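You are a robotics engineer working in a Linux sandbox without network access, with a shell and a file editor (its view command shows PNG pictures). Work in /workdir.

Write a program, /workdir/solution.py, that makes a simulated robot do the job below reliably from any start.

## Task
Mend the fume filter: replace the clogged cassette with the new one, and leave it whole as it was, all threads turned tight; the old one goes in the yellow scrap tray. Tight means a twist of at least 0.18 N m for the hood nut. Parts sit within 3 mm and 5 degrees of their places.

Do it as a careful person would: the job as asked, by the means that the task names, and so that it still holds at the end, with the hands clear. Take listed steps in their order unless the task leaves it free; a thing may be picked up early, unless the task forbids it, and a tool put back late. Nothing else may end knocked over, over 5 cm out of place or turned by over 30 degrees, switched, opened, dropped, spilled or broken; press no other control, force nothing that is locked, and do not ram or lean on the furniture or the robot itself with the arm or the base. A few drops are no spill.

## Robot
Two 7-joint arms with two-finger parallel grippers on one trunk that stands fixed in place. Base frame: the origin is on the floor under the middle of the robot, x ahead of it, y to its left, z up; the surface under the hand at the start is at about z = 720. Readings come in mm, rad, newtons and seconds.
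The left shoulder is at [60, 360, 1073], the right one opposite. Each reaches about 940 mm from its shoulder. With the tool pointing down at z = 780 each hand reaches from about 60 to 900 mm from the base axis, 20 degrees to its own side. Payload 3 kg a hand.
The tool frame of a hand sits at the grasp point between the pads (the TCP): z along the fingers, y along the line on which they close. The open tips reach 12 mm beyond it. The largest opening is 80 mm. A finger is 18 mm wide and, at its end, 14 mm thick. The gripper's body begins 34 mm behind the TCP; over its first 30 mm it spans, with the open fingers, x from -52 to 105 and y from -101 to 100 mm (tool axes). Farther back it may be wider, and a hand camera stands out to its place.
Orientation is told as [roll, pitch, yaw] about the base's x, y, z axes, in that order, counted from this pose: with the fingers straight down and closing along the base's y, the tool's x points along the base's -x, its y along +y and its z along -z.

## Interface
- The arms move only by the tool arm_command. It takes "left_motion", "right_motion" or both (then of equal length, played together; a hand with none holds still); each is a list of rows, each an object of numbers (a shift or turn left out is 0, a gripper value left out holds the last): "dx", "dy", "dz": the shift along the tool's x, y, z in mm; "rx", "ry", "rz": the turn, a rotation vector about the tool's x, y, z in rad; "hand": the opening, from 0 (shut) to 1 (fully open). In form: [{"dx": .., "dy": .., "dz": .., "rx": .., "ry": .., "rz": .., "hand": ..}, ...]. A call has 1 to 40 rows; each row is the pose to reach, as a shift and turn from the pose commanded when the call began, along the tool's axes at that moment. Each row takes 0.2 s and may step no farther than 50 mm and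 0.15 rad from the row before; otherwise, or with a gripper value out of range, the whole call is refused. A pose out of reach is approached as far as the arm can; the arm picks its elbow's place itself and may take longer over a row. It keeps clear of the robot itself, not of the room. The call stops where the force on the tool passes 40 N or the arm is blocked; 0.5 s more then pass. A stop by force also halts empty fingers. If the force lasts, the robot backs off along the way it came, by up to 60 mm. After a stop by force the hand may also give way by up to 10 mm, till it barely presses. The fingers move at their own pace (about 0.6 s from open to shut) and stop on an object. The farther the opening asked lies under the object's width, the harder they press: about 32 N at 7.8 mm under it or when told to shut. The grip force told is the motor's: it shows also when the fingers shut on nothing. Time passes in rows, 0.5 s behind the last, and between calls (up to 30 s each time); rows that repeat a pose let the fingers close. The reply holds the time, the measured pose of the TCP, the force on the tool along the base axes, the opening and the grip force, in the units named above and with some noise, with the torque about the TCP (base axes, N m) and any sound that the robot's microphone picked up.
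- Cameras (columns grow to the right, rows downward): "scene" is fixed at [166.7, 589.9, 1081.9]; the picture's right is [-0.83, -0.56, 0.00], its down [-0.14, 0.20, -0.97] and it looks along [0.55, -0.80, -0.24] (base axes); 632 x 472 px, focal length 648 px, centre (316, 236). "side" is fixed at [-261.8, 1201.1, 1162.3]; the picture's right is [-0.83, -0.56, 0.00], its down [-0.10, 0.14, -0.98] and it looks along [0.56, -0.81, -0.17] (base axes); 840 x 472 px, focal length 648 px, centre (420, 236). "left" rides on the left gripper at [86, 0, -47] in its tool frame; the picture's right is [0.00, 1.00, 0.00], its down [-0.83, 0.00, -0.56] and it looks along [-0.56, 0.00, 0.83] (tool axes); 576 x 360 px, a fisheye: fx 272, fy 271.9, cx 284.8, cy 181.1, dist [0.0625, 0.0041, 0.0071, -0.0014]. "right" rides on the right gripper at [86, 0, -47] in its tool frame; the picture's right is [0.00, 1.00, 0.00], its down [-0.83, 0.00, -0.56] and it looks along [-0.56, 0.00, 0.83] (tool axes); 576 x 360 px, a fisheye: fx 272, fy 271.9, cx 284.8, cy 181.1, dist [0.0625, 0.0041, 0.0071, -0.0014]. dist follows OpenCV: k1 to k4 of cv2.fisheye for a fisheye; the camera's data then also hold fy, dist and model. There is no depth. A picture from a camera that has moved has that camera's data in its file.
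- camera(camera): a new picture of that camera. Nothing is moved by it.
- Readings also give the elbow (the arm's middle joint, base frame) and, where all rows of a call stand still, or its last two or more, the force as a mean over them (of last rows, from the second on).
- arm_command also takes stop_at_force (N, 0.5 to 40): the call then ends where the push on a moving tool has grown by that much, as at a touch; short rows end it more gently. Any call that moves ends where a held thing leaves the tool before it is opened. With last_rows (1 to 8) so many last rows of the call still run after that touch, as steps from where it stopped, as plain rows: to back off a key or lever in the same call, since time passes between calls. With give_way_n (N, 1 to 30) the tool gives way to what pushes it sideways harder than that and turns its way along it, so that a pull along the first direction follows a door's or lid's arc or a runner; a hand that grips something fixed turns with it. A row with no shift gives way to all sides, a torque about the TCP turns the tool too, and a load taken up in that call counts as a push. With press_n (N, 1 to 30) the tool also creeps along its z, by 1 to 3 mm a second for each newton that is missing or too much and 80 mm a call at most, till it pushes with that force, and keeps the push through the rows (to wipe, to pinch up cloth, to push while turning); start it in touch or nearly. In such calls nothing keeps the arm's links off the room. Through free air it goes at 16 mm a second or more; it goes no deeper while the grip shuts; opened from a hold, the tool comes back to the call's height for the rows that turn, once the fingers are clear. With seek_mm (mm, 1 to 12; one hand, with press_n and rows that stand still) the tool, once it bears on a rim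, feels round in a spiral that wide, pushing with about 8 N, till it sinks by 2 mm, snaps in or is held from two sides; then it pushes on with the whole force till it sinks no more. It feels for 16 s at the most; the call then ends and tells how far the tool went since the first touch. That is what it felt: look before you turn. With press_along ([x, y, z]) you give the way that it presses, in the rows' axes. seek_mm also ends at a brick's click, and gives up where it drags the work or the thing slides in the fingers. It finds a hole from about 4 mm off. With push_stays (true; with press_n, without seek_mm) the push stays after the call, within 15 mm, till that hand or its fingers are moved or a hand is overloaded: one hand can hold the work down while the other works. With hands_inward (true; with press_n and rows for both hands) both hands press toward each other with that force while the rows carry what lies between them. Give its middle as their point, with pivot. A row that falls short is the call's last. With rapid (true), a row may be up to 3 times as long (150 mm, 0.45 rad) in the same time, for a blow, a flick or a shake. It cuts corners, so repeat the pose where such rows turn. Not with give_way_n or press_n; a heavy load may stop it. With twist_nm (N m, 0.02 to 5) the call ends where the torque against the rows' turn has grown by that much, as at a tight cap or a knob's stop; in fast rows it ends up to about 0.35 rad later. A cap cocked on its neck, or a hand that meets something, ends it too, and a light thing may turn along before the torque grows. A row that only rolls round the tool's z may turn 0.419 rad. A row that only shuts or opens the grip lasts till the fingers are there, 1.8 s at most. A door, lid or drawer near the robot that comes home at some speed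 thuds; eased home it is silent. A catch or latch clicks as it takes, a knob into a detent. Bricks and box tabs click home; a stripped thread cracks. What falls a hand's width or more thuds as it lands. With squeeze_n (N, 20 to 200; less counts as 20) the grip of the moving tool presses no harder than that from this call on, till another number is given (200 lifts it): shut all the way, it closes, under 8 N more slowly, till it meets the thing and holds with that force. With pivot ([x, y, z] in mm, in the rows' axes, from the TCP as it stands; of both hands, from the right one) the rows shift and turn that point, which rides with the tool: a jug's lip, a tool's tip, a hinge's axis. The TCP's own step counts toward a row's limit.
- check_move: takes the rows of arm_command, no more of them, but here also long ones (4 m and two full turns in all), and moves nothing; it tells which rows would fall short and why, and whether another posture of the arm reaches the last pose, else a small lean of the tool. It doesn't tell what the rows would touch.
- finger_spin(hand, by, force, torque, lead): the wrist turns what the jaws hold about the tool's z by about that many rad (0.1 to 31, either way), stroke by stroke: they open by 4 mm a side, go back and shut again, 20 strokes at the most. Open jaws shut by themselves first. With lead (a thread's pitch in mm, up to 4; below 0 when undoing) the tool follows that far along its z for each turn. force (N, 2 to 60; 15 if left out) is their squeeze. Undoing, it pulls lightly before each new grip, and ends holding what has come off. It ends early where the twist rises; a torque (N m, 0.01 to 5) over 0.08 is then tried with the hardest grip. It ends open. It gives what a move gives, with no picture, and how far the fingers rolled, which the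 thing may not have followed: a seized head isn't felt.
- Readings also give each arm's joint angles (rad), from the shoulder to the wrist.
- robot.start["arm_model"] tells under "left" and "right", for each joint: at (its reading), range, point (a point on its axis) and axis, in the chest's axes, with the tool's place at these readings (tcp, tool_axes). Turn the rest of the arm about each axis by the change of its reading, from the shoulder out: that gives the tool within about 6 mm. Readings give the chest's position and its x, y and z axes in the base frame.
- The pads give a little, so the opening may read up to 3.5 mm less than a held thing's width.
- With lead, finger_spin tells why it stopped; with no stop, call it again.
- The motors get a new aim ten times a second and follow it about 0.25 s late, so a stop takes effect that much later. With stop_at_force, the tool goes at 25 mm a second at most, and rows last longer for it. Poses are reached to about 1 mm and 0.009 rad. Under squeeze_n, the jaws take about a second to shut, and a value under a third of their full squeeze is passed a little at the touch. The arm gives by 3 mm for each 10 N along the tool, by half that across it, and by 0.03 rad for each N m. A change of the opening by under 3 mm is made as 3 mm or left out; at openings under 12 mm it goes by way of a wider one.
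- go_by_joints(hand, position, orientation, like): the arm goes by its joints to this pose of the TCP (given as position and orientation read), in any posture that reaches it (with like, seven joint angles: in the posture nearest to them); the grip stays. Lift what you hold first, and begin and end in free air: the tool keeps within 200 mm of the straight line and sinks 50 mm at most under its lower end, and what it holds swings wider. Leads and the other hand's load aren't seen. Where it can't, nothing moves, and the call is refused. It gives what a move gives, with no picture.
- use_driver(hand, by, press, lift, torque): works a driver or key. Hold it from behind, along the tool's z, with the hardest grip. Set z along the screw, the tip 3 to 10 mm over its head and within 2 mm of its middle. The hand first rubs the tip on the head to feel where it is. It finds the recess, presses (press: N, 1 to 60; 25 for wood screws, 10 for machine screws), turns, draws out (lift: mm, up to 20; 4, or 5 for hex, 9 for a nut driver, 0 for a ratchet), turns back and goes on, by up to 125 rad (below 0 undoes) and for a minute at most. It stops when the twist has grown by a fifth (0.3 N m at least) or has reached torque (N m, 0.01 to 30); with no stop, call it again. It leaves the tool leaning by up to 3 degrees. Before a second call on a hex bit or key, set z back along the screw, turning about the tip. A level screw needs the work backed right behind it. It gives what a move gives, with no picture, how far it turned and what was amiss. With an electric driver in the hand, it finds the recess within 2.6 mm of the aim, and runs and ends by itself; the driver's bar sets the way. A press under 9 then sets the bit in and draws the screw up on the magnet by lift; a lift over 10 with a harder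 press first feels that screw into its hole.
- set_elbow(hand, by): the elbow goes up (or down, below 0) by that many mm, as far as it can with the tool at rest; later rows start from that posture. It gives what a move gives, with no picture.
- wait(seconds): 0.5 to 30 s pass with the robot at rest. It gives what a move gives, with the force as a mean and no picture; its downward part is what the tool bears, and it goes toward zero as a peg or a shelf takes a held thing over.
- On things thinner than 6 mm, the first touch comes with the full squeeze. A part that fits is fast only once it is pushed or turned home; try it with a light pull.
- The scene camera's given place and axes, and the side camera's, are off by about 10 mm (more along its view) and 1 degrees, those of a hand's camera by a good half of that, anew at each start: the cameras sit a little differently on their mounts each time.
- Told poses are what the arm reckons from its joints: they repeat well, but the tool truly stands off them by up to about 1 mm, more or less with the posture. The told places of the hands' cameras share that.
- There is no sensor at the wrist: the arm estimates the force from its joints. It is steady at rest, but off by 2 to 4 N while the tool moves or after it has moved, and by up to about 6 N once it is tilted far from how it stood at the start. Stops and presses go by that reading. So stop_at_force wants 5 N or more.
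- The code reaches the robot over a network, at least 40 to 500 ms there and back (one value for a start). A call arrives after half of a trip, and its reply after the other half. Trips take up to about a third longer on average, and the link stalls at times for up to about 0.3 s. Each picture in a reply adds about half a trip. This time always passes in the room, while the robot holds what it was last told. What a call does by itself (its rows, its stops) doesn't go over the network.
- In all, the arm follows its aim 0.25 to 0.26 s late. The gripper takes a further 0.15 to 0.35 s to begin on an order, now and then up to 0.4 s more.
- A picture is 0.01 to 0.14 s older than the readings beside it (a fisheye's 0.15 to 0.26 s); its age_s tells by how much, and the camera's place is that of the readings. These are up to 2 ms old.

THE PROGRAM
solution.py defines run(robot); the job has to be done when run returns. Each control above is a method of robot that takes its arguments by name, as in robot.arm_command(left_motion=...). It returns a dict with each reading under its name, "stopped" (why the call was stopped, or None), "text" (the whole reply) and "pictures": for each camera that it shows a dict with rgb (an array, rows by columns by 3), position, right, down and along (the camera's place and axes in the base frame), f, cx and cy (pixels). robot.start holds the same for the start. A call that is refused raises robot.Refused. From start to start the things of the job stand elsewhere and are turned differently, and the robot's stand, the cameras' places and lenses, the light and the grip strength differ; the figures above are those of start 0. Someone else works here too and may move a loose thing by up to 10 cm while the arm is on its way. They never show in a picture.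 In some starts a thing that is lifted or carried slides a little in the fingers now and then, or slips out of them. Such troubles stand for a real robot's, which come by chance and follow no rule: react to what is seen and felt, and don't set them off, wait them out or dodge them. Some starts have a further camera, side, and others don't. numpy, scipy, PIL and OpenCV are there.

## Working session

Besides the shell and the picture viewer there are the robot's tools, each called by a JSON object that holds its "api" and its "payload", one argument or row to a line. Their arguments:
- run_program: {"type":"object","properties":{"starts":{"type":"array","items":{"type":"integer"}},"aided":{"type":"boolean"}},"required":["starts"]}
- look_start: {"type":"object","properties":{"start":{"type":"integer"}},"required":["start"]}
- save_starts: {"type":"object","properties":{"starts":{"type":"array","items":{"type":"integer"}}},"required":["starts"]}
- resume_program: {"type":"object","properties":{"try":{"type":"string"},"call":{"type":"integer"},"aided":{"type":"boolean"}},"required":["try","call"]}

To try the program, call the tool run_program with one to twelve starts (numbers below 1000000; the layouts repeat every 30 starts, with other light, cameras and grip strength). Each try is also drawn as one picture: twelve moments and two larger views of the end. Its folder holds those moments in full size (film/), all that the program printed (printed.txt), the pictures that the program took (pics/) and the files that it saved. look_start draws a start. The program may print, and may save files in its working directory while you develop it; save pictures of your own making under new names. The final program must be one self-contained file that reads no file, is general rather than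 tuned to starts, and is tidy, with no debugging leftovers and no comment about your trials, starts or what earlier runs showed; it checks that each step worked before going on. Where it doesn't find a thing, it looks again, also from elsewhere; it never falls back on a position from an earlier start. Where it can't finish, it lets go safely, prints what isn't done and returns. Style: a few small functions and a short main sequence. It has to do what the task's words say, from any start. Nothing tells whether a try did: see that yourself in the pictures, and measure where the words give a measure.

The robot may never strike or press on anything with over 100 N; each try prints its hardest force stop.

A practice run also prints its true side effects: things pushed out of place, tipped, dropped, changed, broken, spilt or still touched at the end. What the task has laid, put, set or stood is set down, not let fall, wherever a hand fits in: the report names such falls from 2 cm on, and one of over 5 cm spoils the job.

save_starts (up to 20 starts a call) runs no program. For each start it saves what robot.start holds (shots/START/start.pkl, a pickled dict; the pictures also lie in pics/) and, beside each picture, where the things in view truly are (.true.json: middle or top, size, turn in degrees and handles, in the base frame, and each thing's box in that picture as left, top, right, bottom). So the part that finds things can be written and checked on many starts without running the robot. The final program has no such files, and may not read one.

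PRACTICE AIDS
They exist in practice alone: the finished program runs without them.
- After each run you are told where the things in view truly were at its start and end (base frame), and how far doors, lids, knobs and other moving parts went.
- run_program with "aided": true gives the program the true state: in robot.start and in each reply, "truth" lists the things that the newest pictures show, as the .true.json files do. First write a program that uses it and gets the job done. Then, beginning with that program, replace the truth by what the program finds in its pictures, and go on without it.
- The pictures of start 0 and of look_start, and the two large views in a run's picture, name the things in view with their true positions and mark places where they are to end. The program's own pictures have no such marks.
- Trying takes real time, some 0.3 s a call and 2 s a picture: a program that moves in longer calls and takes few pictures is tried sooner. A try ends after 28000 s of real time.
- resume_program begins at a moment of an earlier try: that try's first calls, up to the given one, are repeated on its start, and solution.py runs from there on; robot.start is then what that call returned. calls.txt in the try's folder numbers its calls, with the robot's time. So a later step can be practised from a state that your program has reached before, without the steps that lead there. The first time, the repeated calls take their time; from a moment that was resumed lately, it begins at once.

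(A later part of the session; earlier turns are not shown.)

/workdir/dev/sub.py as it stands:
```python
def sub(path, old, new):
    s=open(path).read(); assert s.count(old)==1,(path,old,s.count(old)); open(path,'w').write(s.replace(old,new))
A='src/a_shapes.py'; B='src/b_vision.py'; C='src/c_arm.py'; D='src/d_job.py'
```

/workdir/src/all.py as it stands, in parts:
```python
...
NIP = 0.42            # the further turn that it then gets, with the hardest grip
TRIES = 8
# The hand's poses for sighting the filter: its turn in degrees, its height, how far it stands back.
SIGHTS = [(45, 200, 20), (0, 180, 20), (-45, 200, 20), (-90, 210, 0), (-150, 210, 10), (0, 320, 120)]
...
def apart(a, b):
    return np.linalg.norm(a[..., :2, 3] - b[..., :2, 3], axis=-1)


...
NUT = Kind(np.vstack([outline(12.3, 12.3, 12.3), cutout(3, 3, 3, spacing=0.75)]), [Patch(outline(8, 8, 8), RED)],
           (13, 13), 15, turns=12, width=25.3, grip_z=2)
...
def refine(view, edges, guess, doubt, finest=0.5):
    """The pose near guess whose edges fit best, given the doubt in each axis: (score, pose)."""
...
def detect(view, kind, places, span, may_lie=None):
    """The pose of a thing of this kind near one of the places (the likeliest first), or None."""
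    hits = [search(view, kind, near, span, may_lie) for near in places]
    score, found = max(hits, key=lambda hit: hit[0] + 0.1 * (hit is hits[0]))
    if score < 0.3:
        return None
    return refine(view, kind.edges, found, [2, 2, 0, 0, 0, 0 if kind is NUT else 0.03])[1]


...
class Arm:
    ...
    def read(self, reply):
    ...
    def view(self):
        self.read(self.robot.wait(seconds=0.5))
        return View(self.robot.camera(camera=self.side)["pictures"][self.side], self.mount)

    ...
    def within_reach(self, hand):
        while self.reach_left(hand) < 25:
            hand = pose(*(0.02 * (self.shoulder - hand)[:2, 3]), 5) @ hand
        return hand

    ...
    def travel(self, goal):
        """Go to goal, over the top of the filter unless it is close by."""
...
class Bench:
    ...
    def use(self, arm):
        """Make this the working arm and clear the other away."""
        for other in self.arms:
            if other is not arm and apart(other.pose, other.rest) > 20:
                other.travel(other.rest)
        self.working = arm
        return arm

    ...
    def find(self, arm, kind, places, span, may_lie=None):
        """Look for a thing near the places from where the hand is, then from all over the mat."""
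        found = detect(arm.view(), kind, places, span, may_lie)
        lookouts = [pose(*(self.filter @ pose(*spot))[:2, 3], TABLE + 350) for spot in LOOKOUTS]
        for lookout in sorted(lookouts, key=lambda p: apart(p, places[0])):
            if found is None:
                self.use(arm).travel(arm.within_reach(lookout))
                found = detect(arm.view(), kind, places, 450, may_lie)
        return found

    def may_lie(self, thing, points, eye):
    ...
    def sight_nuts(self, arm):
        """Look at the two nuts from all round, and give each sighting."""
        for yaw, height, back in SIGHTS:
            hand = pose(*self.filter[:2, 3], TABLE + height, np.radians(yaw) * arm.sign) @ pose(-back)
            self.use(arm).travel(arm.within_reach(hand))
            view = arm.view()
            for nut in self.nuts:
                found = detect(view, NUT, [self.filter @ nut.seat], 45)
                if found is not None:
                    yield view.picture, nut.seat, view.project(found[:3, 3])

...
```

View /tmp/a.png

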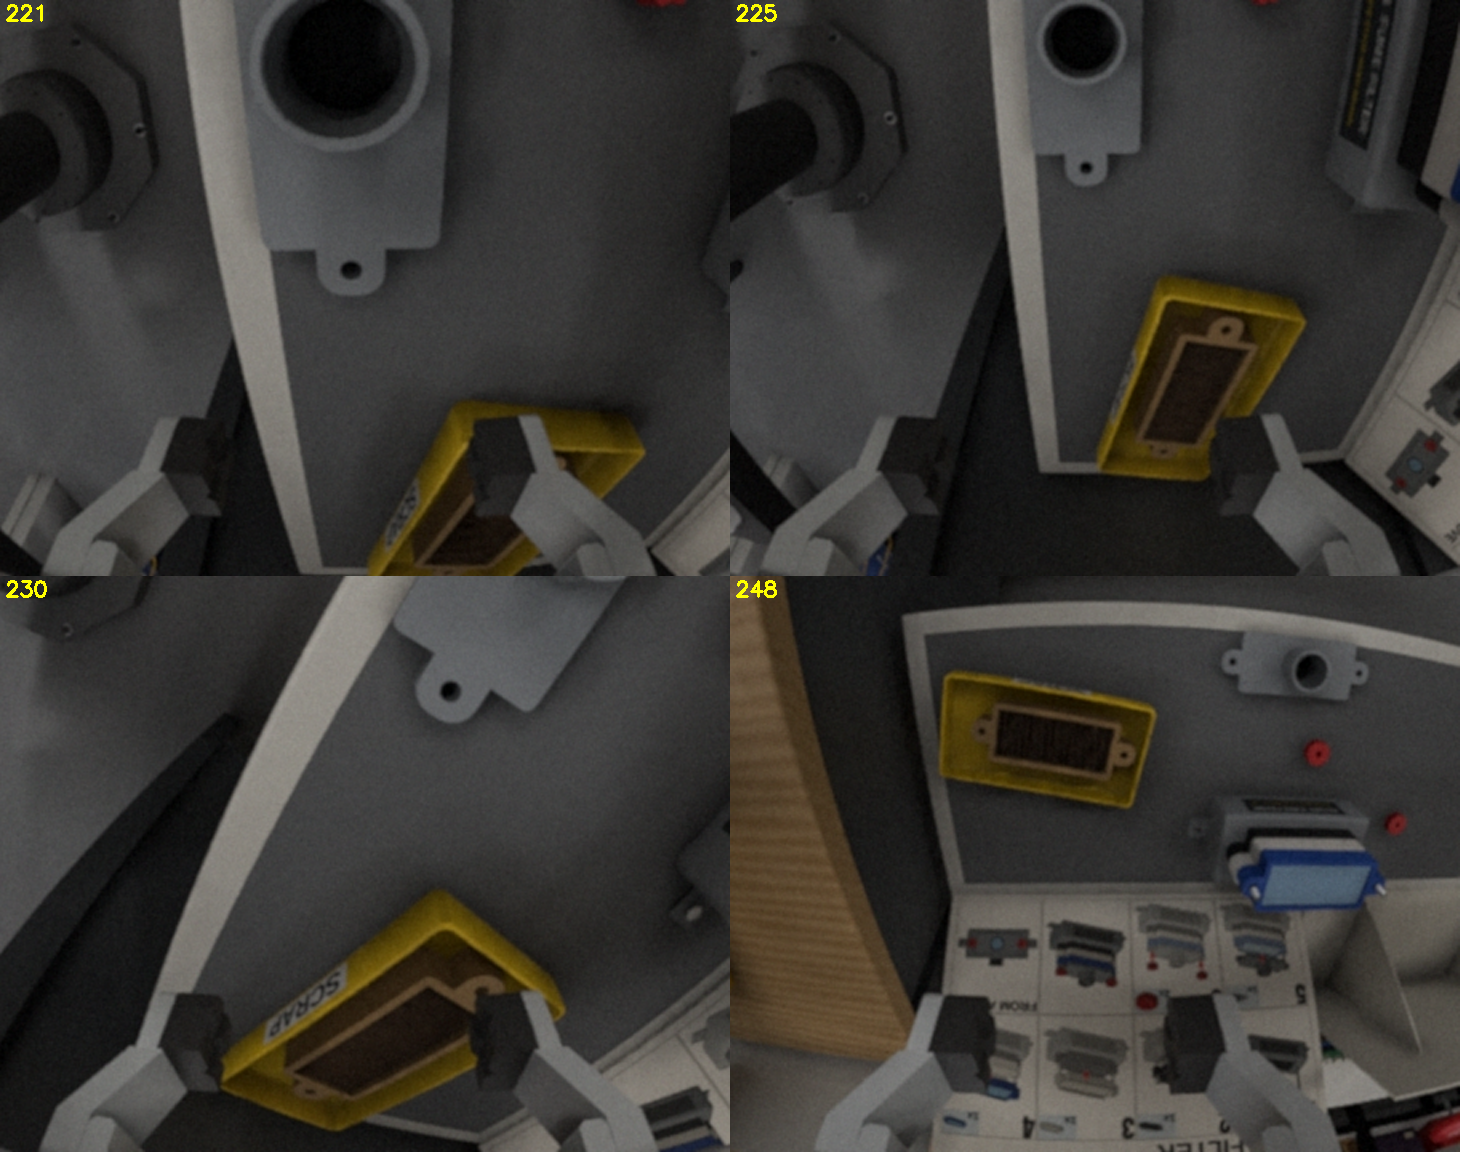

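```bash
cd /workdir; python3 - <<'E'
exec(open('dev/sub.py').read())
sub(A, '''TRIES = 8
''', '''FAIR = 0.3            # the least score of a match in a picture
SURE = 0.5            # the score at which no second look is needed
TRIES = 8
''')
sub(B, '''    """The pose of a thing of this kind near one of the places (the likeliest first), or None."""
''', '''    """The best match for this kind near one of the places (the likeliest first): (score, pose)."""
''')
sub(B, '''    if score < 0.3:
        return None
    return refine(view''', '''    return score, refine(view''')
sub(D, '''        """Look for a thing near the places from where the hand is, then from all over the mat."""
        found = detect(arm.view(), kind, places, span, may_lie)
''', '''        """Look for a thing near the places from where the hand is; while in doubt, from all over the mat."""
        score, found = detect(arm.view(), kind, places, span, may_lie)
''')
sub(D, '''            if found is None:
                self.use(arm).travel(arm.within_reach(lookout))
                found = detect(arm.view(), kind, places, 450, may_lie)
        return found
''', '''            if score < (FAIR if apart(found, places[0]) < 15 else SURE):
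                self.use(arm).travel(arm.within_reach(lookout))
                hits = (score, found), detect(arm.view(), kind, places, 450, may_lie)
                score, found = max(hits, key=lambda hit: hit[0])
        return found if score >= FAIR else None
''')
sub(D, '''                found = detect(view, NUT, [self.filter @ nut.seat], 45)
                if found is not None:
''', '''                score, found = detect(view, NUT, [self.filter @ nut.seat], 45)
                if score >= FAIR:
''')
E
./build.sh dev; awk 'length>115' src/all.py; mkdir -p dev/src_v6; cp src/*.py dev/src_v6/; python3 t10.py 2>&1 | cut -c1-150; grep -h "span 450" runs/0[34]*/log.txt | awk '{print $5, $NF}' | sort | uniq -c | sort -k2,2n -k3,3n | awk '$3>=0.4' | head -30
```

```text
0 Nl Nr inr flr clr nel+12 flr inr Nr Nl
1 Nl Nl inl flr clr(10,-0) nel+20 flr inl Nl Nl
2 Nl Nr inr flr clr nel flr inr Nr Nl
3 Nl Nl inl fll cll* clr nel(3,10) fll inl Nl Nl
4 Nl Nl inr fll clr nel fll inr Nr Nl
5 Nl Nl inl fll cll nel(3,10) fll inl Nl Nl
6 Nl Nl inl fll cll nel(8,10) fll inl Nl Nl
7 Nr Nr inl fll clr nel fll inl Nr Nr
8 Nl Nr inl fll clr(5,10)+20 nel(-9,10) fll inl Nr Nl
9 Nl Nl inl fll cll nel fll inl Nl Nl
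10 Nl Nr inl fll clr nel fll inl Nr Nl
11 Nl Nl inl fll cll* clr nel fll inl Nl Nl
12 Nl Nl inl fll cll* clr nel fll inl Nl Nl
13 Nl Nr inr flr clr nel(8,10)+12 flr inr Nr Nl
14 Nl Nl inl fll cll nel fll inl Nl Nl
15 Nl Nr inl flr clr nel flr inl Nr Nl
16 Nl Nl inr fll cll nel fll inr Nl Nl
17 Nl Nl inl fll cll* clr(10,1) nel(5,10) fll inl Nl Nl
18 Nl Nl inl flr clr nel flr inl Nl Nl
19 Nl Nl inl fll cll* clr nel fll inl Nl Nl
20 Nl Nr inr flr clr(10,7)+12 nel(10,1)+20 flr inr Nr Nl
21 Nl Nl(1,10) inl fll cll(10,8)+12 nel fll inl Nl(10,1) Nl
22 Nl Nl inl fll cll nel fll inl Nl Nl
23 Nl Nl inl fll cll nel fll inl Nl Nl
24 Nl Nr inl fll clr(5,10)+20 nel fll inl Nr Nl
25 Nl Nl inl fll(10,9) cll* clr nel fll(9,10) inl Nl Nl
26 Nl Nl(1,5) inl fll cll* clr nel fll inl Nl(10,1) Nl
27 Nl Nl inr fll clr nel fll inr Nl Nl
28 Nl Nr inl fll clr(5,10)+20 nel fll inl Nr Nl
29 Nl Nl inl fll cll nel(8,10) fll inl Nl Nl
      1 841 0.54
      1 853 0.53
      1 861 0.52
      2 865 0.40
      2 865 0.51
```

{"api": "run_program", "payload": {
  "starts": [212,213,214,215,216,217,218,219,220,221,222,223]
}}

```text
start 212: the program ran to its end; ended at 1466 s after 369 calls; force stops 0; side effects: none; picture: runs/044_start212/film.png
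truly, at the start (base frame, mm): carbon cassette middle [725.0, -30.0, 780.0], turned -90.0 degrees; new cassette middle [621.0, 149.0, 730.0], turned -98.0 degrees; fleece cassette middle [725.0, -30.0, 820.0], turned -90.0 degrees; inlet hood middle [725.0, -30.0, 847.0], turned -90.0 degrees; hood nut middle [725.0, 36.0, 845.0], turned -90.0 degrees; hood nut middle [725.0, -96.0, 845.0], turned -90.0 degrees; clogged cassette middle [725.0, -30.0, 800.0], turned -90.0 degrees; yellow scrap tray top [607.0, -252.0, 724.0], turned -95.0 degrees; yellow scrap tray middle [607.0, -252.0, 732.0], turned -95.0 degrees; vacuum former sheet frame middle [655.0, -730.0, 1023.0], slid to 190.0 (shut 0.0, open 190.0); whale rib middle [624.0, 358.0, 750.0], turned -90.0 degrees; whale rib middle [625.0, 394.0, 770.0], turned -90.0 degrees; whale rib middle [625.0, 430.0, 757.0], turned -90.0 degrees; rib comb middle [625.0, 430.0, 729.0], turned -90.0 degrees; whale rib middle [625.0, 466.0, 743.0], turned -90.0 degrees; leaflet middle [909.0, -195.0, 853.0], turned -90.0 degrees
truly, at the end (base frame, mm): carbon cassette middle [725.0, -30.0, 780.0], turned -90.0 degrees; new cassette middle [725.0, -30.0, 800.0], turned -90.0 degrees; fleece cassette middle [726.0, -30.0, 820.0], turned -90.0 degrees; inlet hood middle [726.0, -30.0, 847.0], turned -90.0 degrees; hood nut middle [725.0, 36.0, 845.0], turned -131.0 degrees; hood nut middle [725.0, -96.0, 845.0], turned -141.0 degrees; clogged cassette middle [608.0, -250.0, 734.0], turned -95.0 degrees; yellow scrap tray top [607.0, -252.0, 724.0], turned -95.0 degrees; whale rib middle [625.0, 394.0, 770.0], turned -90.0 degrees; whale rib middle [624.0, 358.0, 750.0], turned -90.0 degrees; whale rib middle [625.0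, 430.0, 757.0], turned -90.0 degrees; whale rib middle [625.0, 502.0, 766.0], turned -90.0 degrees; yellow scrap tray middle [607.0, -252.0, 732.0], turned -95.0 degrees; whale rib middle [625.0, 466.0, 743.0], turned -90.0 degrees
truly, parts that move: vacuum former sheet frame slides from 0 (shut) to 190 (open) mm: 190 at the start, 190 to 190 on the way, 190 at the end

start 213: the program ran to its end; ended at 1443 s after 380 calls; force stops 0; side effects: none; picture: runs/044_start213/film.png
truly, at the start (base frame, mm): carbon cassette middle [775.0, 120.0, 780.0], turned -90.0 degrees; new cassette middle [715.0, 264.0, 730.0], turned -6.0 degrees; fleece cassette middle [775.0, 120.0, 820.0], turned -90.0 degrees; inlet hood middle [775.0, 120.0, 847.0], turned -90.0 degrees; hood nut middle [775.0, 186.0, 845.0], turned -90.0 degrees; hood nut middle [775.0, 54.0, 845.0], turned -90.0 degrees; clogged cassette middle [775.0, 120.0, 800.0], turned -90.0 degrees; yellow scrap tray top [725.0, -113.0, 724.0], turned -87.0 degrees; whale rib middle [674.0, 508.0, 750.0], turned -90.0 degrees; whale rib middle [675.0, 544.0, 770.0], turned -90.0 degrees; whale rib middle [675.0, 580.0, 757.0], turned -90.0 degrees; rib comb middle [675.0, 580.0, 729.0], turned -90.0 degrees; whale rib middle [675.0, 616.0, 743.0], turned -90.0 degrees
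truly, at the end (base frame, mm): carbon cassette middle [775.0, 120.0, 780.0], turned -90.0 degrees; new cassette middle [775.0, 121.0, 800.0], turned -90.0 degrees; fleece cassette middle [775.0, 121.0, 820.0], turned -90.0 degrees; inlet hood middle [775.0, 120.0, 847.0], turned -90.0 degrees; hood nut middle [775.0, 186.0, 845.0], turned -141.0 degrees; hood nut middle [775.0, 54.0, 845.0], turned -129.0 degrees; clogged cassette middle [727.0, -114.0, 734.0], turned 93.0 degrees; yellow scrap tray top [726.0, -113.0, 724.0], turned -87.0 degrees; vacuum former sheet frame middle [705.0, -580.0, 1023.0], slid to 190.0 (shut 0.0, open 190.0)
truly, parts that move: vacuum former sheet frame slides from 0 (shut) to 190 (open) mm: 190 at the start, 190 to 190 on the way, 190 at the end

start 214: the program ran to its end; ended at 1537 s after 405 calls; force stops 0; side effects: none; picture: runs/044_start214/film.png
truly, at the start (base frame, mm): carbon cassette middle [675.0, 20.0, 780.0], turned -90.0 degrees; new cassette middle [604.0, 214.0, 730.0], turned 143.0 degrees; fleece cassette middle [675.0, 20.0, 820.0], turned -90.0 degrees; inlet hood middle [675.0, 20.0, 847.0], turned -90.0 degrees; hood nut middle [675.0, 86.0, 845.0], turned -90.0 degrees; hood nut middle [675.0, -46.0, 845.0], turned -90.0 degrees; clogged cassette middle [675.0, 20.0, 800.0], turned -90.0 degrees; yellow scrap tray top [600.0, -201.0, 724.0], turned -123.0 degrees; whale rib middle [574.0, 408.0, 750.0], turned -90.0 degrees; whale rib middle [575.0, 444.0, 770.0], turned -90.0 degrees; yellow scrap tray middle [600.0, -201.0, 732.0], turned -123.0 degrees
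truly, at the end (base frame, mm): carbon cassette middle [675.0, 20.0, 780.0], turned -90.0 degrees; new cassette middle [675.0, 21.0, 800.0], turned 90.0 degrees; fleece cassette middle [675.0, 20.0, 820.0], turned -90.0 degrees; inlet hood middle [675.0, 20.0, 847.0], turned -90.0 degrees; hood nut middle [675.0, 86.0, 845.0], turned 168.0 degrees; hood nut middle [675.0, -46.0, 845.0], turned -41.0 degrees; clogged cassette middle [599.0, -201.0, 734.0], turned -122.0 degrees; yellow scrap tray top [599.0, -201.0, 724.0], turned -123.0 degrees; whale rib middle [575.0, 444.0, 770.0], turned -90.0 degrees; whale rib middle [574.0, 408.0, 750.0], turned -90.0 degrees; vacuum former sheet frame middle [605.0, -680.0, 1023.0], slid to 190.0 (shut 0.0, open 190.0); whale rib middle [575.0, 480.0, 757.0], turned -90.0 degrees; whale rib middle [575.0, 552.0, 766.0], turned -90.0 degrees; rib comb middle [575.0, 480.0, 729.0], turned -90.0 degrees
truly, parts that move: vacuum former sheet frame slides from 0 (shut) to 190 (open) mm: 190 at the start, 190 to 190 on the way, 190 at the end
Trying again: the inlet hood has moved.
Trying again: a hood nut still turns.
Trying again: a hood nut still turns.

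start 215: the program ran to its end; ended at 1467 s after 371 calls; force stops 0; side effects: none; picture: runs/044_start215/film.png
truly, at the start (base frame, mm): carbon cassette middle [725.0, 120.0, 780.0], turned -90.0 degrees; new cassette middle [637.0, 270.0, 730.0], turned -131.0 degrees; fleece cassette middle [725.0, 120.0, 820.0], turned -90.0 degrees; inlet hood middle [725.0, 120.0, 847.0], turned -90.0 degrees; hood nut middle [725.0, 186.0, 845.0], turned -90.0 degrees; hood nut middle [725.0, 54.0, 845.0], turned -90.0 degrees; clogged cassette middle [725.0, 120.0, 800.0], turned -90.0 degrees; yellow scrap tray top [632.0, -70.0, 724.0], turned -75.0 degrees; whale rib middle [624.0, 508.0, 750.0], turned -90.0 degrees; whale rib middle [625.0, 544.0, 770.0], turned -90.0 degrees; yellow scrap tray middle [632.0, -70.0, 732.0], turned -75.0 degrees; whale rib middle [625.0, 580.0, 757.0], turned -90.0 degrees; rib comb middle [625.0, 580.0, 729.0], turned -90.0 degrees; whale rib middle [625.0, 616.0, 743.0], turned -90.0 degrees; leaflet middle [905.0, -42.0, 853.0], turned -92.0 degrees
truly, at the end (base frame, mm): carbon cassette middle [725.0, 120.0, 780.0], turned -90.0 degrees; new cassette middle [725.0, 120.0, 800.0], turned -91.0 degrees; fleece cassette middle [725.0, 121.0, 820.0], turned -90.0 degrees; inlet hood middle [726.0, 120.0, 847.0], turned -90.0 degrees; hood nut middle [725.0, 186.0, 845.0], turned -139.0 degrees; hood nut middle [725.0, 54.0, 845.0], turned -109.0 degrees; clogged cassette middle [633.0, -70.0, 734.0], turned -75.0 degrees; yellow scrap tray top [632.0, -70.0, 724.0], turned -75.0 degrees; vacuum former sheet frame middle [655.0, -580.0, 1023.0], slid to 190.0 (shut 0.0, open 190.0)
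truly, parts that move: vacuum former sheet frame slides from 0 (shut) to 190 (open) mm: 190 at the start, 190 to 190 on the way, 190 at the end
Trying again: the fingers missed the hood nut.

start 216: the program ran to its end; ended at 1473 s after 358 calls; force stops 0; side effects: none; picture: runs/044_start216/film.png
truly, at the start (base frame, mm): carbon cassette middle [725.0, 120.0, 780.0], turned -90.0 degrees; new cassette middle [636.0, 427.0, 730.0], turned 8.0 degrees; fleece cassette middle [725.0, 120.0, 820.0], turned -90.0 degrees; inlet hood middle [725.0, 120.0, 847.0], turned -90.0 degrees; hood nut middle [725.0, 186.0, 845.0], turned -90.0 degrees; hood nut middle [725.0, 54.0, 845.0], turned -90.0 degrees; clogged cassette middle [725.0, 120.0, 800.0], turned -90.0 degrees; yellow scrap tray top [675.0, -84.0, 724.0], turned -114.0 degrees; yellow scrap tray middle [675.0, -84.0, 732.0], turned -114.0 degrees; leaflet middle [914.0, -38.0, 853.0], turned -89.0 degrees; whale rib middle [624.0, 508.0, 750.0], turned -90.0 degrees; whale rib middle [625.0, 544.0, 770.0], turned -90.0 degrees; vacuum former sheet frame middle [655.0, -580.0, 1023.0], slid to 190.0 (shut 0.0, open 190.0); whale rib middle [625.0, 580.0, 757.0], turned -90.0 degrees; leaflet middle [911.0, 400.0, 853.0], turned 90.0 degrees
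truly, at the end (base frame, mm): carbon cassette middle [725.0, 120.0, 780.0], turned -90.0 degrees; new cassette middle [725.0, 119.0, 800.0], turned -90.0 degrees; fleece cassette middle [725.0, 119.0, 820.0], turned -90.0 degrees; inlet hood middle [724.0, 120.0, 847.0], turned -90.0 degrees; hood nut middle [725.0, 186.0, 845.0], turned -130.0 degrees; hood nut middle [725.0, 54.0, 845.0], turned -128.0 degrees; clogged cassette middle [675.0, -83.0, 734.0], turned -114.0 degrees; yellow scrap tray top [675.0, -84.0, 724.0], turned -114.0 degrees; vacuum former sheet frame middle [655.0, -580.0, 1023.0], slid to 190.0 (shut 0.0, open 190.0)
truly, parts that move: vacuum former sheet frame slides from 0 (shut) to 190 (open) mm: 190 at the start, 190 to 190 on the way, 190 at the end

start 217: the program ran to its end; ended at 1489 s after 366 calls; force stops 0; side effects: none; picture: runs/044_start217/film.png
truly, at the start (base frame, mm): carbon cassette middle [675.0, 70.0, 780.0], turned -90.0 degrees; new cassette middle [593.0, 247.0, 730.0], turned -23.0 degrees; fleece cassette middle [675.0, 70.0, 820.0], turned -90.0 degrees; inlet hood middle [675.0, 70.0, 847.0], turned -90.0 degrees; hood nut middle [675.0, 136.0, 845.0], turned -90.0 degrees; hood nut middle [675.0, 4.0, 845.0], turned -90.0 degrees; clogged cassette middle [675.0, 70.0, 800.0], turned -90.0 degrees; yellow scrap tray top [565.0, -117.0, 724.0], turned -114.0 degrees; whale rib middle [575.0, 494.0, 770.0], turned -90.0 degrees; whale rib middle [574.0, 458.0, 750.0], turned -90.0 degrees; leaflet middle [847.0, -89.0, 853.0], turned -88.0 degrees; yellow scrap tray middle [565.0, -117.0, 732.0], turned -114.0 degrees; whale rib middle [575.0, 530.0, 757.0], turned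 -90.0 degrees; leaflet middle [861.0, 350.0, 853.0], turned 90.0 degrees; rib comb middle [575.0, 530.0, 729.0], turned -90.0 degrees; whale rib middle [575.0, 566.0, 743.0], turned -90.0 degrees
truly, at the end (base frame, mm): carbon cassette middle [675.0, 70.0, 780.0], turned -90.0 degrees; new cassette middle [676.0, 70.0, 800.0], turned -90.0 degrees; fleece cassette middle [675.0, 70.0, 820.0], turned -90.0 degrees; inlet hood middle [675.0, 69.0, 847.0], turned -90.0 degrees; hood nut middle [675.0, 136.0, 845.0], turned -131.0 degrees; hood nut middle [675.0, 4.0, 845.0], turned -129.0 degrees; clogged cassette middle [563.0, -116.0, 734.0], turned -113.0 degrees; yellow scrap tray top [564.0, -117.0, 724.0], turned -114.0 degrees; vacuum former sheet frame middle [605.0, -630.0, 1023.0], slid to 190.0 (shut 0.0, open 190.0); whale rib middle [575.0, 494.0, 770.0], turned -90.0 degrees; whale rib middle [574.0, 458.0, 750.0], turned -90.0 degrees; whale rib middle [575.0, 530.0, 757.0], turned -90.0 degrees
truly, parts that move: vacuum former sheet frame slides from 0 (shut) to 190 (open) mm: 190 at the start, 190 to 190 on the way, 190 at the end

start 218: the program ran to its end; ended at 1754 s after 448 calls; force stops 0; side effects: none; picture: runs/044_start218/film.png
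truly, at the start (base frame, mm): carbon cassette middle [775.0, 20.0, 780.0], turned -90.0 degrees; new cassette middle [792.0, 314.0, 730.0], turned 88.0 degrees; fleece cassette middle [775.0, 20.0, 820.0], turned -90.0 degrees; inlet hood middle [775.0, 20.0, 847.0], turned -90.0 degrees; hood nut middle [775.0, 86.0, 845.0], turned -90.0 degrees; hood nut middle [775.0, -46.0, 845.0], turned -90.0 degrees; clogged cassette middle [775.0, 20.0, 800.0], turned -90.0 degrees; yellow scrap tray top [653.0, -207.0, 724.0], turned -108.0 degrees; vacuum former sheet frame middle [705.0, -680.0, 1023.0], slid to 190.0 (shut 0.0, open 190.0); whale rib middle [674.0, 408.0, 750.0], turned -90.0 degrees; whale rib middle [675.0, 444.0, 770.0], turned -90.0 degrees; yellow scrap tray middle [653.0, -207.0, 732.0], turned -108.0 degrees; whale rib middle [675.0, 480.0, 757.0], turned -90.0 degrees; rib comb middle [675.0, 480.0, 729.0], turned -90.0 degrees
truly, at the end (base frame, mm): carbon cassette middle [775.0, 20.0, 780.0], turned -90.0 degrees; new cassette middle [776.0, 19.0, 800.0], turned -90.0 degrees; fleece cassette middle [776.0, 21.0, 820.0], turned -90.0 degrees; inlet hood middle [775.0, 20.0, 847.0], turned -90.0 degrees; hood nut middle [775.0, 86.0, 845.0], turned -133.0 degrees; hood nut middle [775.0, -46.0, 845.0], turned -144.0 degrees; clogged cassette middle [653.0, -205.0, 734.0], turned -108.0 degrees; yellow scrap tray top [653.0, -207.0, 724.0], turned -108.0 degrees
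truly, parts that move: vacuum former sheet frame slides from 0 (shut) to 190 (open) mm: 190 at the start, 190 to 190 on the way, 190 at the end
Trying again: the fleece cassette slipped out of the fingers.
Trying again: the new cassette has moved.
Trying again: the new cassette slipped out of the fingers.
Trying again: a hood nut still turns.
Trying again: a hood nut still turns.

start 219: the program ran to its end; ended at 1393 s after 365 calls; force stops 0; side effects: none; picture: runs/044_start219/film.png
truly, at the start (base frame, mm): carbon cassette middle [675.0, 120.0, 780.0], turned -90.0 degrees; new cassette middle [569.0, 407.0, 730.0], turned 16.0 degrees; fleece cassette middle [675.0, 120.0, 820.0], turned -90.0 degrees; inlet hood middle [675.0, 120.0, 847.0], turned -90.0 degrees; hood nut middle [675.0, 186.0, 845.0], turned -90.0 degrees; hood nut middle [675.0, 54.0, 845.0], turned -90.0 degrees; clogged cassette middle [675.0, 120.0, 800.0], turned -90.0 degrees; yellow scrap tray top [635.0, -110.0, 724.0], turned -87.0 degrees; yellow scrap tray middle [635.0, -110.0, 732.0], turned -87.0 degrees; vacuum former sheet frame middle [605.0, -580.0, 1023.0], slid to 190.0 (shut 0.0, open 190.0); whale rib middle [574.0, 508.0, 750.0], turned -90.0 degrees; whale rib middle [575.0, 544.0, 770.0], turned -90.0 degrees; leaflet middle [852.0, -48.0, 853.0], turned -90.0 degrees
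truly, at the end (base frame, mm): carbon cassette middle [675.0, 120.0, 780.0], turned -90.0 degrees; new cassette middle [674.0, 120.0, 800.0], turned -90.0 degrees; fleece cassette middle [674.0, 120.0, 820.0], turned -90.0 degrees; inlet hood middle [674.0, 120.0, 847.0], turned -90.0 degrees; hood nut middle [675.0, 186.0, 845.0], turned -166.0 degrees; hood nut middle [675.0, 54.0, 845.0], turned -132.0 degrees; clogged cassette middle [637.0, -109.0, 734.0], turned -87.0 degrees; yellow scrap tray top [636.0, -109.0, 724.0], turned -87.0 degrees; vacuum former sheet frame middle [605.0, -580.0, 1023.0], slid to 190.0 (shut 0.0, open 190.0); whale rib middle [575.0, 544.0, 770.0], turned -90.0 degrees; whale rib middle [574.0, 508.0, 750.0], turned -90.0 degrees
truly, parts that move: vacuum former sheet frame slides from 0 (shut) to 190 (open) mm: 190 at the start, 190 to 190 on the way, 190 at the end
Trying again: the fingers missed the hood nut.

start 220: the program ran to its end; ended at 1462 s after 370 calls; force stops 0; side effects: none; picture: runs/044_start220/film.png
truly, at the start (base frame, mm): carbon cassette middle [675.0, 70.0, 780.0], turned -90.0 degrees; new cassette middle [609.0, 242.0, 730.0], turned 165.0 degrees; fleece cassette middle [675.0, 70.0, 820.0], turned -90.0 degrees; inlet hood middle [675.0, 70.0, 847.0], turned -90.0 degrees; hood nut middle [675.0, 136.0, 845.0], turned -90.0 degrees; hood nut middle [675.0, 4.0, 845.0], turned -90.0 degrees; clogged cassette middle [675.0, 70.0, 800.0], turned -90.0 degrees; yellow scrap tray top [537.0, -174.0, 724.0], turned -98.0 degrees; yellow scrap tray middle [537.0, -174.0, 732.0], turned -98.0 degrees; vacuum former sheet frame middle [605.0, -630.0, 1023.0], slid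 to 190.0 (shut 0.0, open 190.0); leaflet middle [859.0, -95.0, 853.0], turned -90.0 degrees; whale rib middle [574.0, 458.0, 750.0], turned -90.0 degrees
truly, at the end (base frame, mm): carbon cassette middle [675.0, 70.0, 780.0], turned -90.0 degrees; new cassette middle [675.0, 70.0, 800.0], turned 90.0 degrees; fleece cassette middle [675.0, 71.0, 820.0], turned -90.0 degrees; inlet hood middle [676.0, 70.0, 847.0], turned -90.0 degrees; hood nut middle [675.0, 136.0, 845.0], turned -38.0 degrees; hood nut middle [675.0, 4.0, 845.0], turned -98.0 degrees; clogged cassette middle [536.0, -174.0, 734.0], turned -98.0 degrees; yellow scrap tray top [537.0, -174.0, 724.0], turned -98.0 degrees; vacuum former sheet frame middle [605.0, -630.0, 1023.0], slid to 190.0 (shut 0.0, open 190.0); whale rib middle [575.0, 494.0, 770.0], turned -90.0 degrees; whale rib middle [574.0, 458.0, 750.0], turned -90.0 degrees; whale rib middle [575.0, 530.0, 757.0], turned -90.0 degrees; yellow scrap tray middle [537.0, -174.0, 732.0], turned -98.0 degrees
truly, parts that move: vacuum former sheet frame slides from 0 (shut) to 190 (open) mm: 190 at the start, 190 to 190 on the way, 190 at the end
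Trying again: the hood nut has moved.

start 221: the program ran to its end; ended at 1499 s after 377 calls; force stops 0; side effects: none; picture: runs/044_start221/film.png
truly, at the start (base frame, mm): carbon cassette middle [775.0, 70.0, 780.0], turned -90.0 degrees; new cassette middle [748.0, 283.0, 730.0], turned -2.0 degrees; fleece cassette middle [775.0, 70.0, 820.0], turned -90.0 degrees; inlet hood middle [775.0, 70.0, 847.0], turned -90.0 degrees; hood nut middle [775.0, 136.0, 845.0], turned -90.0 degrees; hood nut middle [775.0, 4.0, 845.0], turned -90.0 degrees; clogged cassette middle [775.0, 70.0, 800.0], turned -90.0 degrees; yellow scrap tray top [752.0, -141.0, 724.0], turned -60.0 degrees; vacuum former sheet frame middle [705.0, -630.0, 1023.0], slid to 190.0 (shut 0.0, open 190.0); yellow scrap tray middle [752.0, -141.0, 732.0], turned -60.0 degrees; whale rib middle [674.0, 458.0, 750.0], turned -90.0 degrees; whale rib middle [675.0, 494.0, 770.0], turned -90.0 degrees; leaflet middle [959.0, -95.0, 853.0], turned -90.0 degrees
truly, at the end (base frame, mm): carbon cassette middle [775.0, 70.0, 780.0], turned -90.0 degrees; new cassette middle [775.0, 71.0, 800.0], turned -90.0 degrees; fleece cassette middle [775.0, 71.0, 820.0], turned -90.0 degrees; inlet hood middle [775.0, 69.0, 847.0], turned -90.0 degrees; hood nut middle [775.0, 136.0, 845.0], turned -135.0 degrees; hood nut middle [775.0, 4.0, 845.0], turned -140.0 degrees; clogged cassette middle [753.0, -142.0, 734.0], turned -60.0 degrees; yellow scrap tray top [752.0, -141.0, 724.0], turned -60.0 degrees; vacuum former sheet frame middle [705.0, -630.0, 1023.0], slid to 190.0 (shut 0.0, open 190.0)
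truly, parts that move: vacuum former sheet frame slides from 0 (shut) to 190 (open) mm: 190 at the start, 190 to 190 on the way, 190 at the end

start 222: the program ran to its end; ended at 1600 s after 411 calls; force stops 0; side effects: none; picture: runs/044_start222/film.png
truly, at the start (base frame, mm): carbon cassette middle [775.0, 70.0, 780.0], turned -90.0 degrees; new cassette middle [706.0, 301.0, 730.0], turned -152.0 degrees; fleece cassette middle [775.0, 70.0, 820.0], turned -90.0 degrees; inlet hood middle [775.0, 70.0, 847.0], turned -90.0 degrees; hood nut middle [775.0, 136.0, 845.0], turned -90.0 degrees; hood nut middle [775.0, 4.0, 845.0], turned -90.0 degrees; clogged cassette middle [775.0, 70.0, 800.0], turned -90.0 degrees; yellow scrap tray top [720.0, -189.0, 724.0], turned -92.0 degrees; vacuum former sheet frame middle [705.0, -630.0, 1023.0], slid to 190.0 (shut 0.0, open 190.0); yellow scrap tray middle [720.0, -189.0, 732.0], turned -92.0 degrees
truly, at the end (base frame, mm): carbon cassette middle [775.0, 70.0, 780.0], turned -90.0 degrees; new cassette middle [775.0, 69.0, 800.0], turned 90.0 degrees; fleece cassette middle [775.0, 69.0, 820.0], turned -90.0 degrees; inlet hood middle [775.0, 69.0, 847.0], turned -90.0 degrees; hood nut middle [775.0, 136.0, 845.0], turned -142.0 degrees; hood nut middle [775.0, 4.0, 845.0], turned -129.0 degrees; clogged cassette middle [718.0, -188.0, 734.0], turned 87.0 degrees; yellow scrap tray top [719.0, -189.0, 724.0], turned -92.0 degrees; vacuum former sheet frame middle [705.0, -630.0, 1023.0], slid to 190.0 (shut 0.0, open 190.0)
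truly, parts that move: vacuum former sheet frame slides from 0 (shut) to 190 (open) mm: 190 at the start, 190 to 190 on the way, 190 at the end
Trying again: the clogged cassette slipped out of the fingers.
Trying again: a hood nut still turns.

start 223: the program ran to its end; ended at 1488 s after 366 calls; force stops 0; side effects: none; picture: runs/044_start223/film.png
truly, at the start (base frame, mm): carbon cassette middle [725.0, -30.0, 780.0], turned -90.0 degrees; new cassette middle [621.0, 136.0, 730.0], turned 24.0 degrees; fleece cassette middle [725.0, -30.0, 820.0], turned -90.0 degrees; inlet hood middle [725.0, -30.0, 847.0], turned -90.0 degrees; hood nut middle [725.0, 36.0, 845.0], turned -90.0 degrees; hood nut middle [725.0, -96.0, 845.0], turned -90.0 degrees; clogged cassette middle [725.0, -30.0, 800.0], turned -90.0 degrees; yellow scrap tray top [602.0, -217.0, 724.0], turned -95.0 degrees; whale rib middle [625.0, 394.0, 770.0], turned -90.0 degrees; whale rib middle [624.0, 358.0, 750.0], turned -90.0 degrees; yellow scrap tray middle [602.0, -217.0, 732.0], turned -95.0 degrees; whale rib middle [625.0, 430.0, 757.0], turned -90.0 degrees
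truly, at the end (base frame, mm): carbon cassette middle [726.0, -30.0, 780.0], turned -90.0 degrees; new cassette middle [725.0, -31.0, 800.0], turned 89.0 degrees; fleece cassette middle [726.0, -30.0, 820.0], turned -90.0 degrees; inlet hood middle [725.0, -30.0, 847.0], turned -90.0 degrees; hood nut middle [725.0, 36.0, 845.0], turned -128.0 degrees; hood nut middle [725.0, -96.0, 845.0], turned -122.0 degrees; clogged cassette middle [605.0, -217.0, 734.0], turned -95.0 degrees; yellow scrap tray top [604.0, -217.0, 724.0], turned -95.0 degrees; whale rib middle [625.0, 394.0, 770.0], turned -90.0 degrees; whale rib middle [624.0, 358.0, 750.0], turned -90.0 degrees; whale rib middle [625.0, 430.0, 757.0], turned -90.0 degrees; whale rib middle [625.0, 502.0, 766.0], turned -90.0 degrees; whale rib middle [625.0, 466.0, 743.0], turned -90.0 degrees
truly, parts that move: vacuum former sheet frame slides from 0 (shut) to 190 (open) mm: 190 at the start, 190 to 190 on the way, 190 at the end
```

```bash
cd /workdir; for s in 214 220; do echo "=== $s"; sed -n '/run_down hood nut/,$p' runs/044_start$s/log.txt | grep -v "go short\|refine\|seated\|search" | cut -c1-170; done
```

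```text
=== 214
 895.6 #290 ===== run_down hood nut
 905.9 #295   lower False off [0.5 -0.7 0.0] F[1.0 0.2 2.1] M[-0.01 0.02 0.12] w 49.0 
 978.6 #296   spin 31 rolled 19.897 7  [675.1 86.2 855.3][0.3 0.1 119.3] [] 
1056.7 #299   spin 31 rolled 15.289 7 the twist at the wrist rose to the torqu [675.0 85.9 855.7][0.7 0.3 -114.1] [] 
1060.8 #300 ===== run_down hood nut
1073.4 #306   lower False off [0.0 -0.5 0.1] F[-1.0 -0.3 1.0] M[-0.16 0.10 -0.09] w 49.0 
1144.3 #307   spin 31 rolled 19.024 7  [675.1 -45.8 854.4][0.3 0.8 -100.4] [] 
1214.2 #310   spin 31 rolled 15.882 6  [675.0 -46.0 855.1][0.6 0.3 -100.5] [] 
1236.1 #313   spin 31 rolled 0.489 2 the twist at the wrist rose to the torqu [674.9 -46.0 856.6][-0.0 0.1 111.8] [] 
1237.5 #314 ===== tighten hood nut
1248.8 #320   lower False off [0.7 0.1 0.1] F[0.8 -0.7 0.2] M[0.09 0.06 0.02] w 49.0 
1286.9 #321   spin 31 rolled 4.206 5 the twist at the wrist rose to the torqu [675.2 85.7 857.5][0.0 0.1 -63.5] [] 
1306.9 #326   spin 0.6 rolled 0.262 2 the twist at the wrist rose to the torqu [675.0 86.2 857.9][0.0 -0.1 -42.5] [] 
1309.5 #329 ===== tighten hood nut
1319.9 #334   lower False off [0.0 -0.7 0.2] F[-1.3 -3.0 0.9] M[0.17 -0.10 0.04] w 49.5 
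1333.3 #335   spin 31 rolled 0.192 2 the twist at the wrist rose to the torqu [675.2 -46.1 857.1][0.0 0.0 72.0] [] 
1350.4 #340   spin 0.6 rolled 0.017 2 the twist at the wrist rose to the torqu [675.7 -45.2 856.7][0.0 -0.1 63.7] [] 
1353.0 #343 ===== tighten hood nut
1363.8 #348   lower False off [-0.3 0.1 0.1] F[1.4 -0.7 1.7] M[0.14 0.11 0.17] w 49.0 
1376.8 #349   spin 31 rolled 0.035 2 the twist at the wrist rose to the torqu [674.9 86.3 857.1][-0.0 -0.1 -72.7] [] 
1395.2 #354   spin 0.6 rolled 0.314 2 the twist at the wrist rose to the torqu [675.1 86.2 857.5][0.0 0.3 -104.3] [] 
1397.8 #357 ===== tighten hood nut
1408.8 #362   lower False off [0.7 -0.3 0.4] F[-1.3 -0.8 1.5] M[0.00 0.00 -0.05] w 49.0 
1421.3 #363   spin 31 rolled 0.0 2 the twist at the wrist rose to the torqu [675.7 -45.1 857.3][-0.0 0.3 60.5] [] 
1440.3 #368   spin 0.6 rolled 0.593 2  [675.8 -45.6 857.0][0.0 -0.2 -0.8] [] 
1440.3 #368 !! Mishap a hood nut still turns in tighten
1440.3 #368 --- recover hood nut
1443.7 #372   locate hood nut [675.3 -45.1 853.0][0.0 0.0 90.1] no truth
1450.1 #376   lower False off [-0.4 0.2 0.3] F[-0.6 -2.1 0.4] M[0.07 0.06 -0.03] w 49.5 
1462.6 #377   spin 31 rolled 0.035 2 the twist at the wrist rose to the torqu [675.7 -45.2 857.4][-0.0 -0.1 58.7] [] 
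1481.5 #382   spin 0.6 rolled 0.593 2  [675.9 -45.7 856.3][0.0 0.1 0.5] [] 
1481.5 #382 !! Mishap a hood nut still turns in tighten
1481.5 #382 --- recover hood nut
1484.9 #386   locate hood nut [675.3 -45.6 853.0][0.0 0.0 90.1] no truth
1486.4 #388   locate scrap tray [600.7 -199.7 745.0][0.0 0.0 57.2] no truth
1493.9 #392   lower False off [0.2 0.4 0.4] F[0.3 -2.9 0.6] M[0.10 0.15 -0.08] w 49.5 
1506.9 #393   spin 31 rolled 0.157 2 the twist at the wrist rose to the torqu [675.9 -45.5 857.5][0.0 -0.2 47.4] [] 
1526.9 #398   spin 0.6 rolled 0.262 2 the twist at the wrist rose to the torqu [675.2 -46.0 856.7][0.0 0.2 17.8] [] 
1536.5 #405 END last goal [380.0 350.0 1100.0][0.0 0.0 0.0]
=== 220
 922.9 #288 ===== run_down hood nut
 930.9 #292   lower False off [0.6 0.2 0.5] F[0.4 -1.4 0.4] M[-0.03 0.09 -0.05] w 49.0 
 992.4 #293   spin 31 rolled 15.708 6  [675.2 135.5 854.9][-0.6 0.2 119.3] [] 
1058.7 #296   spin 31 rolled 15.708 6  [675.0 135.9 854.3][-0.2 0.8 119.6] [] 
1113.2 #299   spin 31 rolled 3.892 7 the twist at the wrist rose to the torqu [675.0 136.1 856.0][0.7 0.1 -58.2] [] 
1114.0 #300 ===== run_down hood nut
1120.4 #305   lower False off [-0.5 -0.5 0.5] F[-0.6 1.0 0.1] M[0.09 -0.16 -0.05] w 49.0 
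1190.7 #306   spin 31 rolled 18.85 7  [675.0 3.6 854.4][0.2 0.5 119.8] [] 
1269.9 #309   spin 31 rolled 15.725 8  [675.0 3.8 854.9][-0.3 0.3 119.9] [] 
1291.7 #312   spin 31 rolled 0.663 2 the twist at the wrist rose to the torqu [674.7 4.2 856.3][0.2 0.1 -40.2] [] 
1292.9 #313 ===== tighten hood nut
1299.4 #318   lower False off [-0.1 -0.1 0.0] F[-0.3 -1.3 1.0] M[0.29 -0.04 -0.05] w 49.0 
1312.9 #319   spin 31 rolled 0.035 2 the twist at the wrist rose to the torqu [674.8 136.9 857.2][0.0 0.1 -77.6] [] 
1330.8 #324   spin 0.6 rolled 0.017 2 the twist at the wrist rose to the torqu [675.0 138.1 857.4][0.0 0.2 -88.6] [] 
1333.5 #327 ===== tighten hood nut
1339.8 #331   lower False off [-0.0 0.1 -0.5] F[-1.2 -1.3 1.1] M[0.19 -0.17 -0.09] w 49.0 
1355.8 #332   spin 31 rolled 0.646 2 the twist at the wrist rose to the torqu [675.7 3.5 856.5][-0.2 -0.3 -44.4] [] 
1373.3 #337   spin 0.6 rolled 0.017 2 the twist at the wrist rose to the torqu [675.0 5.0 856.6][0.0 0.1 -86.1] [] 
1376.0 #340 ===== tighten hood nut
1382.0 #344   lower False off [0.6 0.4 0.1] F[-0.4 -1.1 0.7] M[0.12 -0.17 -0.19] w 49.0 
1395.1 #345   spin 31 rolled 0.035 2 the twist at the wrist rose to the torqu [674.8 137.2 856.9][-0.0 -0.2 -64.8] [] 
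1412.4 #350   spin 0.6 rolled 0.017 2 the twist at the wrist rose to the torqu [674.8 138.1 857.2][0.0 0.4 -84.5] [] 
1415.1 #353 ===== tighten hood nut
1420.8 #357   lower False off [-0.3 -0.5 0.2] F[-0.1 -1.3 1.2] M[0.16 -0.12 -0.23] w 49.6 
1433.6 #358   spin 31 rolled 0.017 2 the twist at the wrist rose to the torqu [674.9 4.6 857.4][0.0 0.1 -93.4] [] 
1451.4 #363   spin 0.6 rolled 0.017 2 the twist at the wrist rose to the torqu [676.1 5.1 856.7][0.0 0.1 -128.8] [] 
1462.4 #370 END last goal [380.0 -350.0 1100.0][0.0 0.0 0.0]
```

```bash
cd /workdir; for s in 215 219; do echo "=== $s"; grep -B5 -A8 "fingers missed" runs/044_start$s/log.txt | cut -c1-170; done; grep -l CRACK runs/*/log.txt; grep -h "crack" runs/044*/log.txt | head; head -30 dev/exp_twist.py; head -40 dev/exp_bear.py
```

```text
=== 215
 854.1 #253 carry left grip [0.0 0.0 2.0][0.0 0.0 -150.0] goal [725.7 186.3 853.0][0.0 0.0 90.0] ease 10.0 start_thread
 868.4 #259    search z 853 span 130 -> 0.00
 868.4 #259    search z 861 span 130 -> 0.00
 868.4 #259   locate hood nut [631.2 121.0 735.0][0.0 0.0 149.9] no truth
 873.7 #262   lower False off [0.8 0.2 0.8] F[-1.6 -2.2 -0.1] M[0.19 0.10 -0.10] w 48.9 
 875.3 #263 !! Mishap the fingers missed the hood nut in take
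 875.3 #263 --- recover hood nut
 880.0 #267    search z 853 span 130 -> 0.05
 880.0 #267    search z 861 span 130 -> 0.04
 880.0 #267   locate hood nut [630.2 174.4 735.0][0.0 0.0 149.9] no truth
 880.0 #267 carry left grip [0.0 0.0 2.0][0.0 0.0 -150.0] goal [725.7 186.3 853.0][0.0 0.0 90.0] ease 10.0 start_thread
 889.4 #272    search z 853 span 130 -> 0.00
 889.4 #272    search z 861 span 130 -> 0.00
 889.4 #272   locate hood nut [630.0 174.6 735.0][0.0 0.0 149.9] no truth
=== 219
 826.2 #252   move {'stop_at_force': 6} True [674.6 53.9 860.6][0.1 0.3 -174.7] F[-1.0 0.1 1.8] M[-0.21 -0.08 -0.04] w 24.8
 828.6 #254 ===== refit hood nut
 828.6 #254 carry left grip [0.0 0.0 2.0][0.0 0.0 -150.0] goal [673.8 186.2 853.0][0.0 0.0 89.9] ease 10.0 start_thread
 839.1 #259   locate hood nut [658.8 271.4 735.0][0.0 0.0 59.8] no truth
 843.8 #262   lower False off [0.3 0.9 0.2] F[0.0 0.1 2.9] M[-0.22 0.18 -0.08] w 48.7 
 845.4 #263 !! Mishap the fingers missed the hood nut in take
 845.4 #263 --- recover hood nut
 849.9 #267   locate hood nut [578.6 278.1 735.0][0.0 0.0 59.8] no truth
 849.9 #267 carry left grip [0.0 0.0 2.0][0.0 0.0 -120.0] goal [673.8 186.2 853.0][0.0 0.0 59.9] ease 10.0 start_thread
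 859.2 #272   locate hood nut [578.8 278.9 735.0][0.0 0.0 59.8] no truth
 864.2 #275   lower False off [0.2 -0.0 0.1] F[-0.9 -0.9 1.4] M[-0.11 0.05 -0.07] w 49.0 
 869.8 #277   taken F[-1.0 -0.4 -1.7] M[0.00 -0.05 -0.21] w 24.8 no truth
 874.0 #281    refine 0.67 [-0.2 -0.2 0.0 0.0 0.0 0.0]
 875.3 #282   hold_over slide 0.3 hold [-0.0 0.0 -2.0][0.0 0.0 120.0] no truth

def run(robot):
    robot=_Robot(robot); bench=Bench(robot)
    nuts = bench.find(bench.arms[1], BOTH_NUTS, [raised(bench.filter, 133)], 450)
    bench.filter=level(nuts,TABLE)
    arm=bench.nearest(bench.filter); bench.calibrate(arm); bench.filter=arm.filter
    rnd=np.random.default_rng(int(abs(arm.mount[0])*1000))
    for t in bench.things[:5]: t.pose=arm.filter@t.seat
    bench.things=bench.things[:5]
    def yaws():
        c=[t for t in _state["truth"] if t.get("name")=="hood nut"]; return [int(t["yaw"]) for t in sorted(c,key=lambda t:-t["centre"][1])]
    def sp(by,**k):
        r=arm.read(robot.finger_spin(hand=arm.side,by=by,**k))
        _p("SP %.1f"%by,k.get("torque"),yaws(),"rolled",r["fingers rolled"],"strokes",r["strokes"],arm.stopped,_f((arm.pose-hand)[:3,3]), "CRACK" if "crack" in r["text"] else "")
    hands=[]
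    for nut in bench.nuts:
        hand=nut.pose@bench.way(arm,nut,nut.pose,nut.pose[None]).grip; hands.append(hand)
        arm.travel(raised(hand,50)); arm.grip(49); arm.view(); arm.lower(hand,5)
        sp(-rnd.uniform(2.6,5.2),force=30,lead=-1.0); arm.rise()
    for hand in hands:
        arm.travel(raised(hand,50)); arm.grip(49); arm.view(); arm.lower(hand,5)
        sp(31,force=30,lead=1.0,torque=0.3)
        w=arm.wrist; arm.grip(0); g=_state["reply"][arm.side+"_grasp_force"]
        arm.command([{"rz":0.07*i} for i in range(1,7)],twist_nm=0.25); _p("NIP",yaws(),"wrist",w,arm.wrist,"grip",g,arm.stopped,_ft(arm))
        arm.grip(39)
        sp(0.6,force=30,torque=0.25)
        arm.rise(); _p("UP",yaws())
    robot.wait(seconds=10); arm.view(); _p("LATER",yaws())

def run(robot):
    s = robot.start
    side = "left" if s["left_position"][2] < s["right_position"][2] else "right"
    arm = Arm(robot, side)
    def st(r):
        return [(t["centre"][2], t["yaw"]) for t in r.get("truth", []) if t.get("name") == "hood nut"]
    nut = min([t for t in s["truth"] if t["name"] == "hood nut"], key=lambda t: np.linalg.norm(np.array(t["centre"]) - arm.pose[:3, 3]))
    hand = pose(*nut["centre"][:2], 854, heading(arm.pose))
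    rng = np.random.default_rng(1)
    def spin(tag, by, **k):
        r = arm.read(robot.finger_spin(hand=side, by=by, force=30, **k))
        print(tag, "t %.0f" % r["time_s"], "rolled", r.get("fingers rolled"), r.get("strokes"), (r["stopped"] or "")[:50], r[side + "_position"], st(r), flush=True)
    for i in range(24):
        torque = 0.08 if i % 2 == 0 else 0.25
        spin("down %.2f" % torque, 31, torque=torque)
        arm.move(hand); arm.grip(0); arm.move(arm.pose @ pose(yaw=1.0)); arm.release(); arm.move(hand)
        spin("   back", -float(rng.uniform(2, 4.5)))
        arm.release(); arm.move(hand)
```

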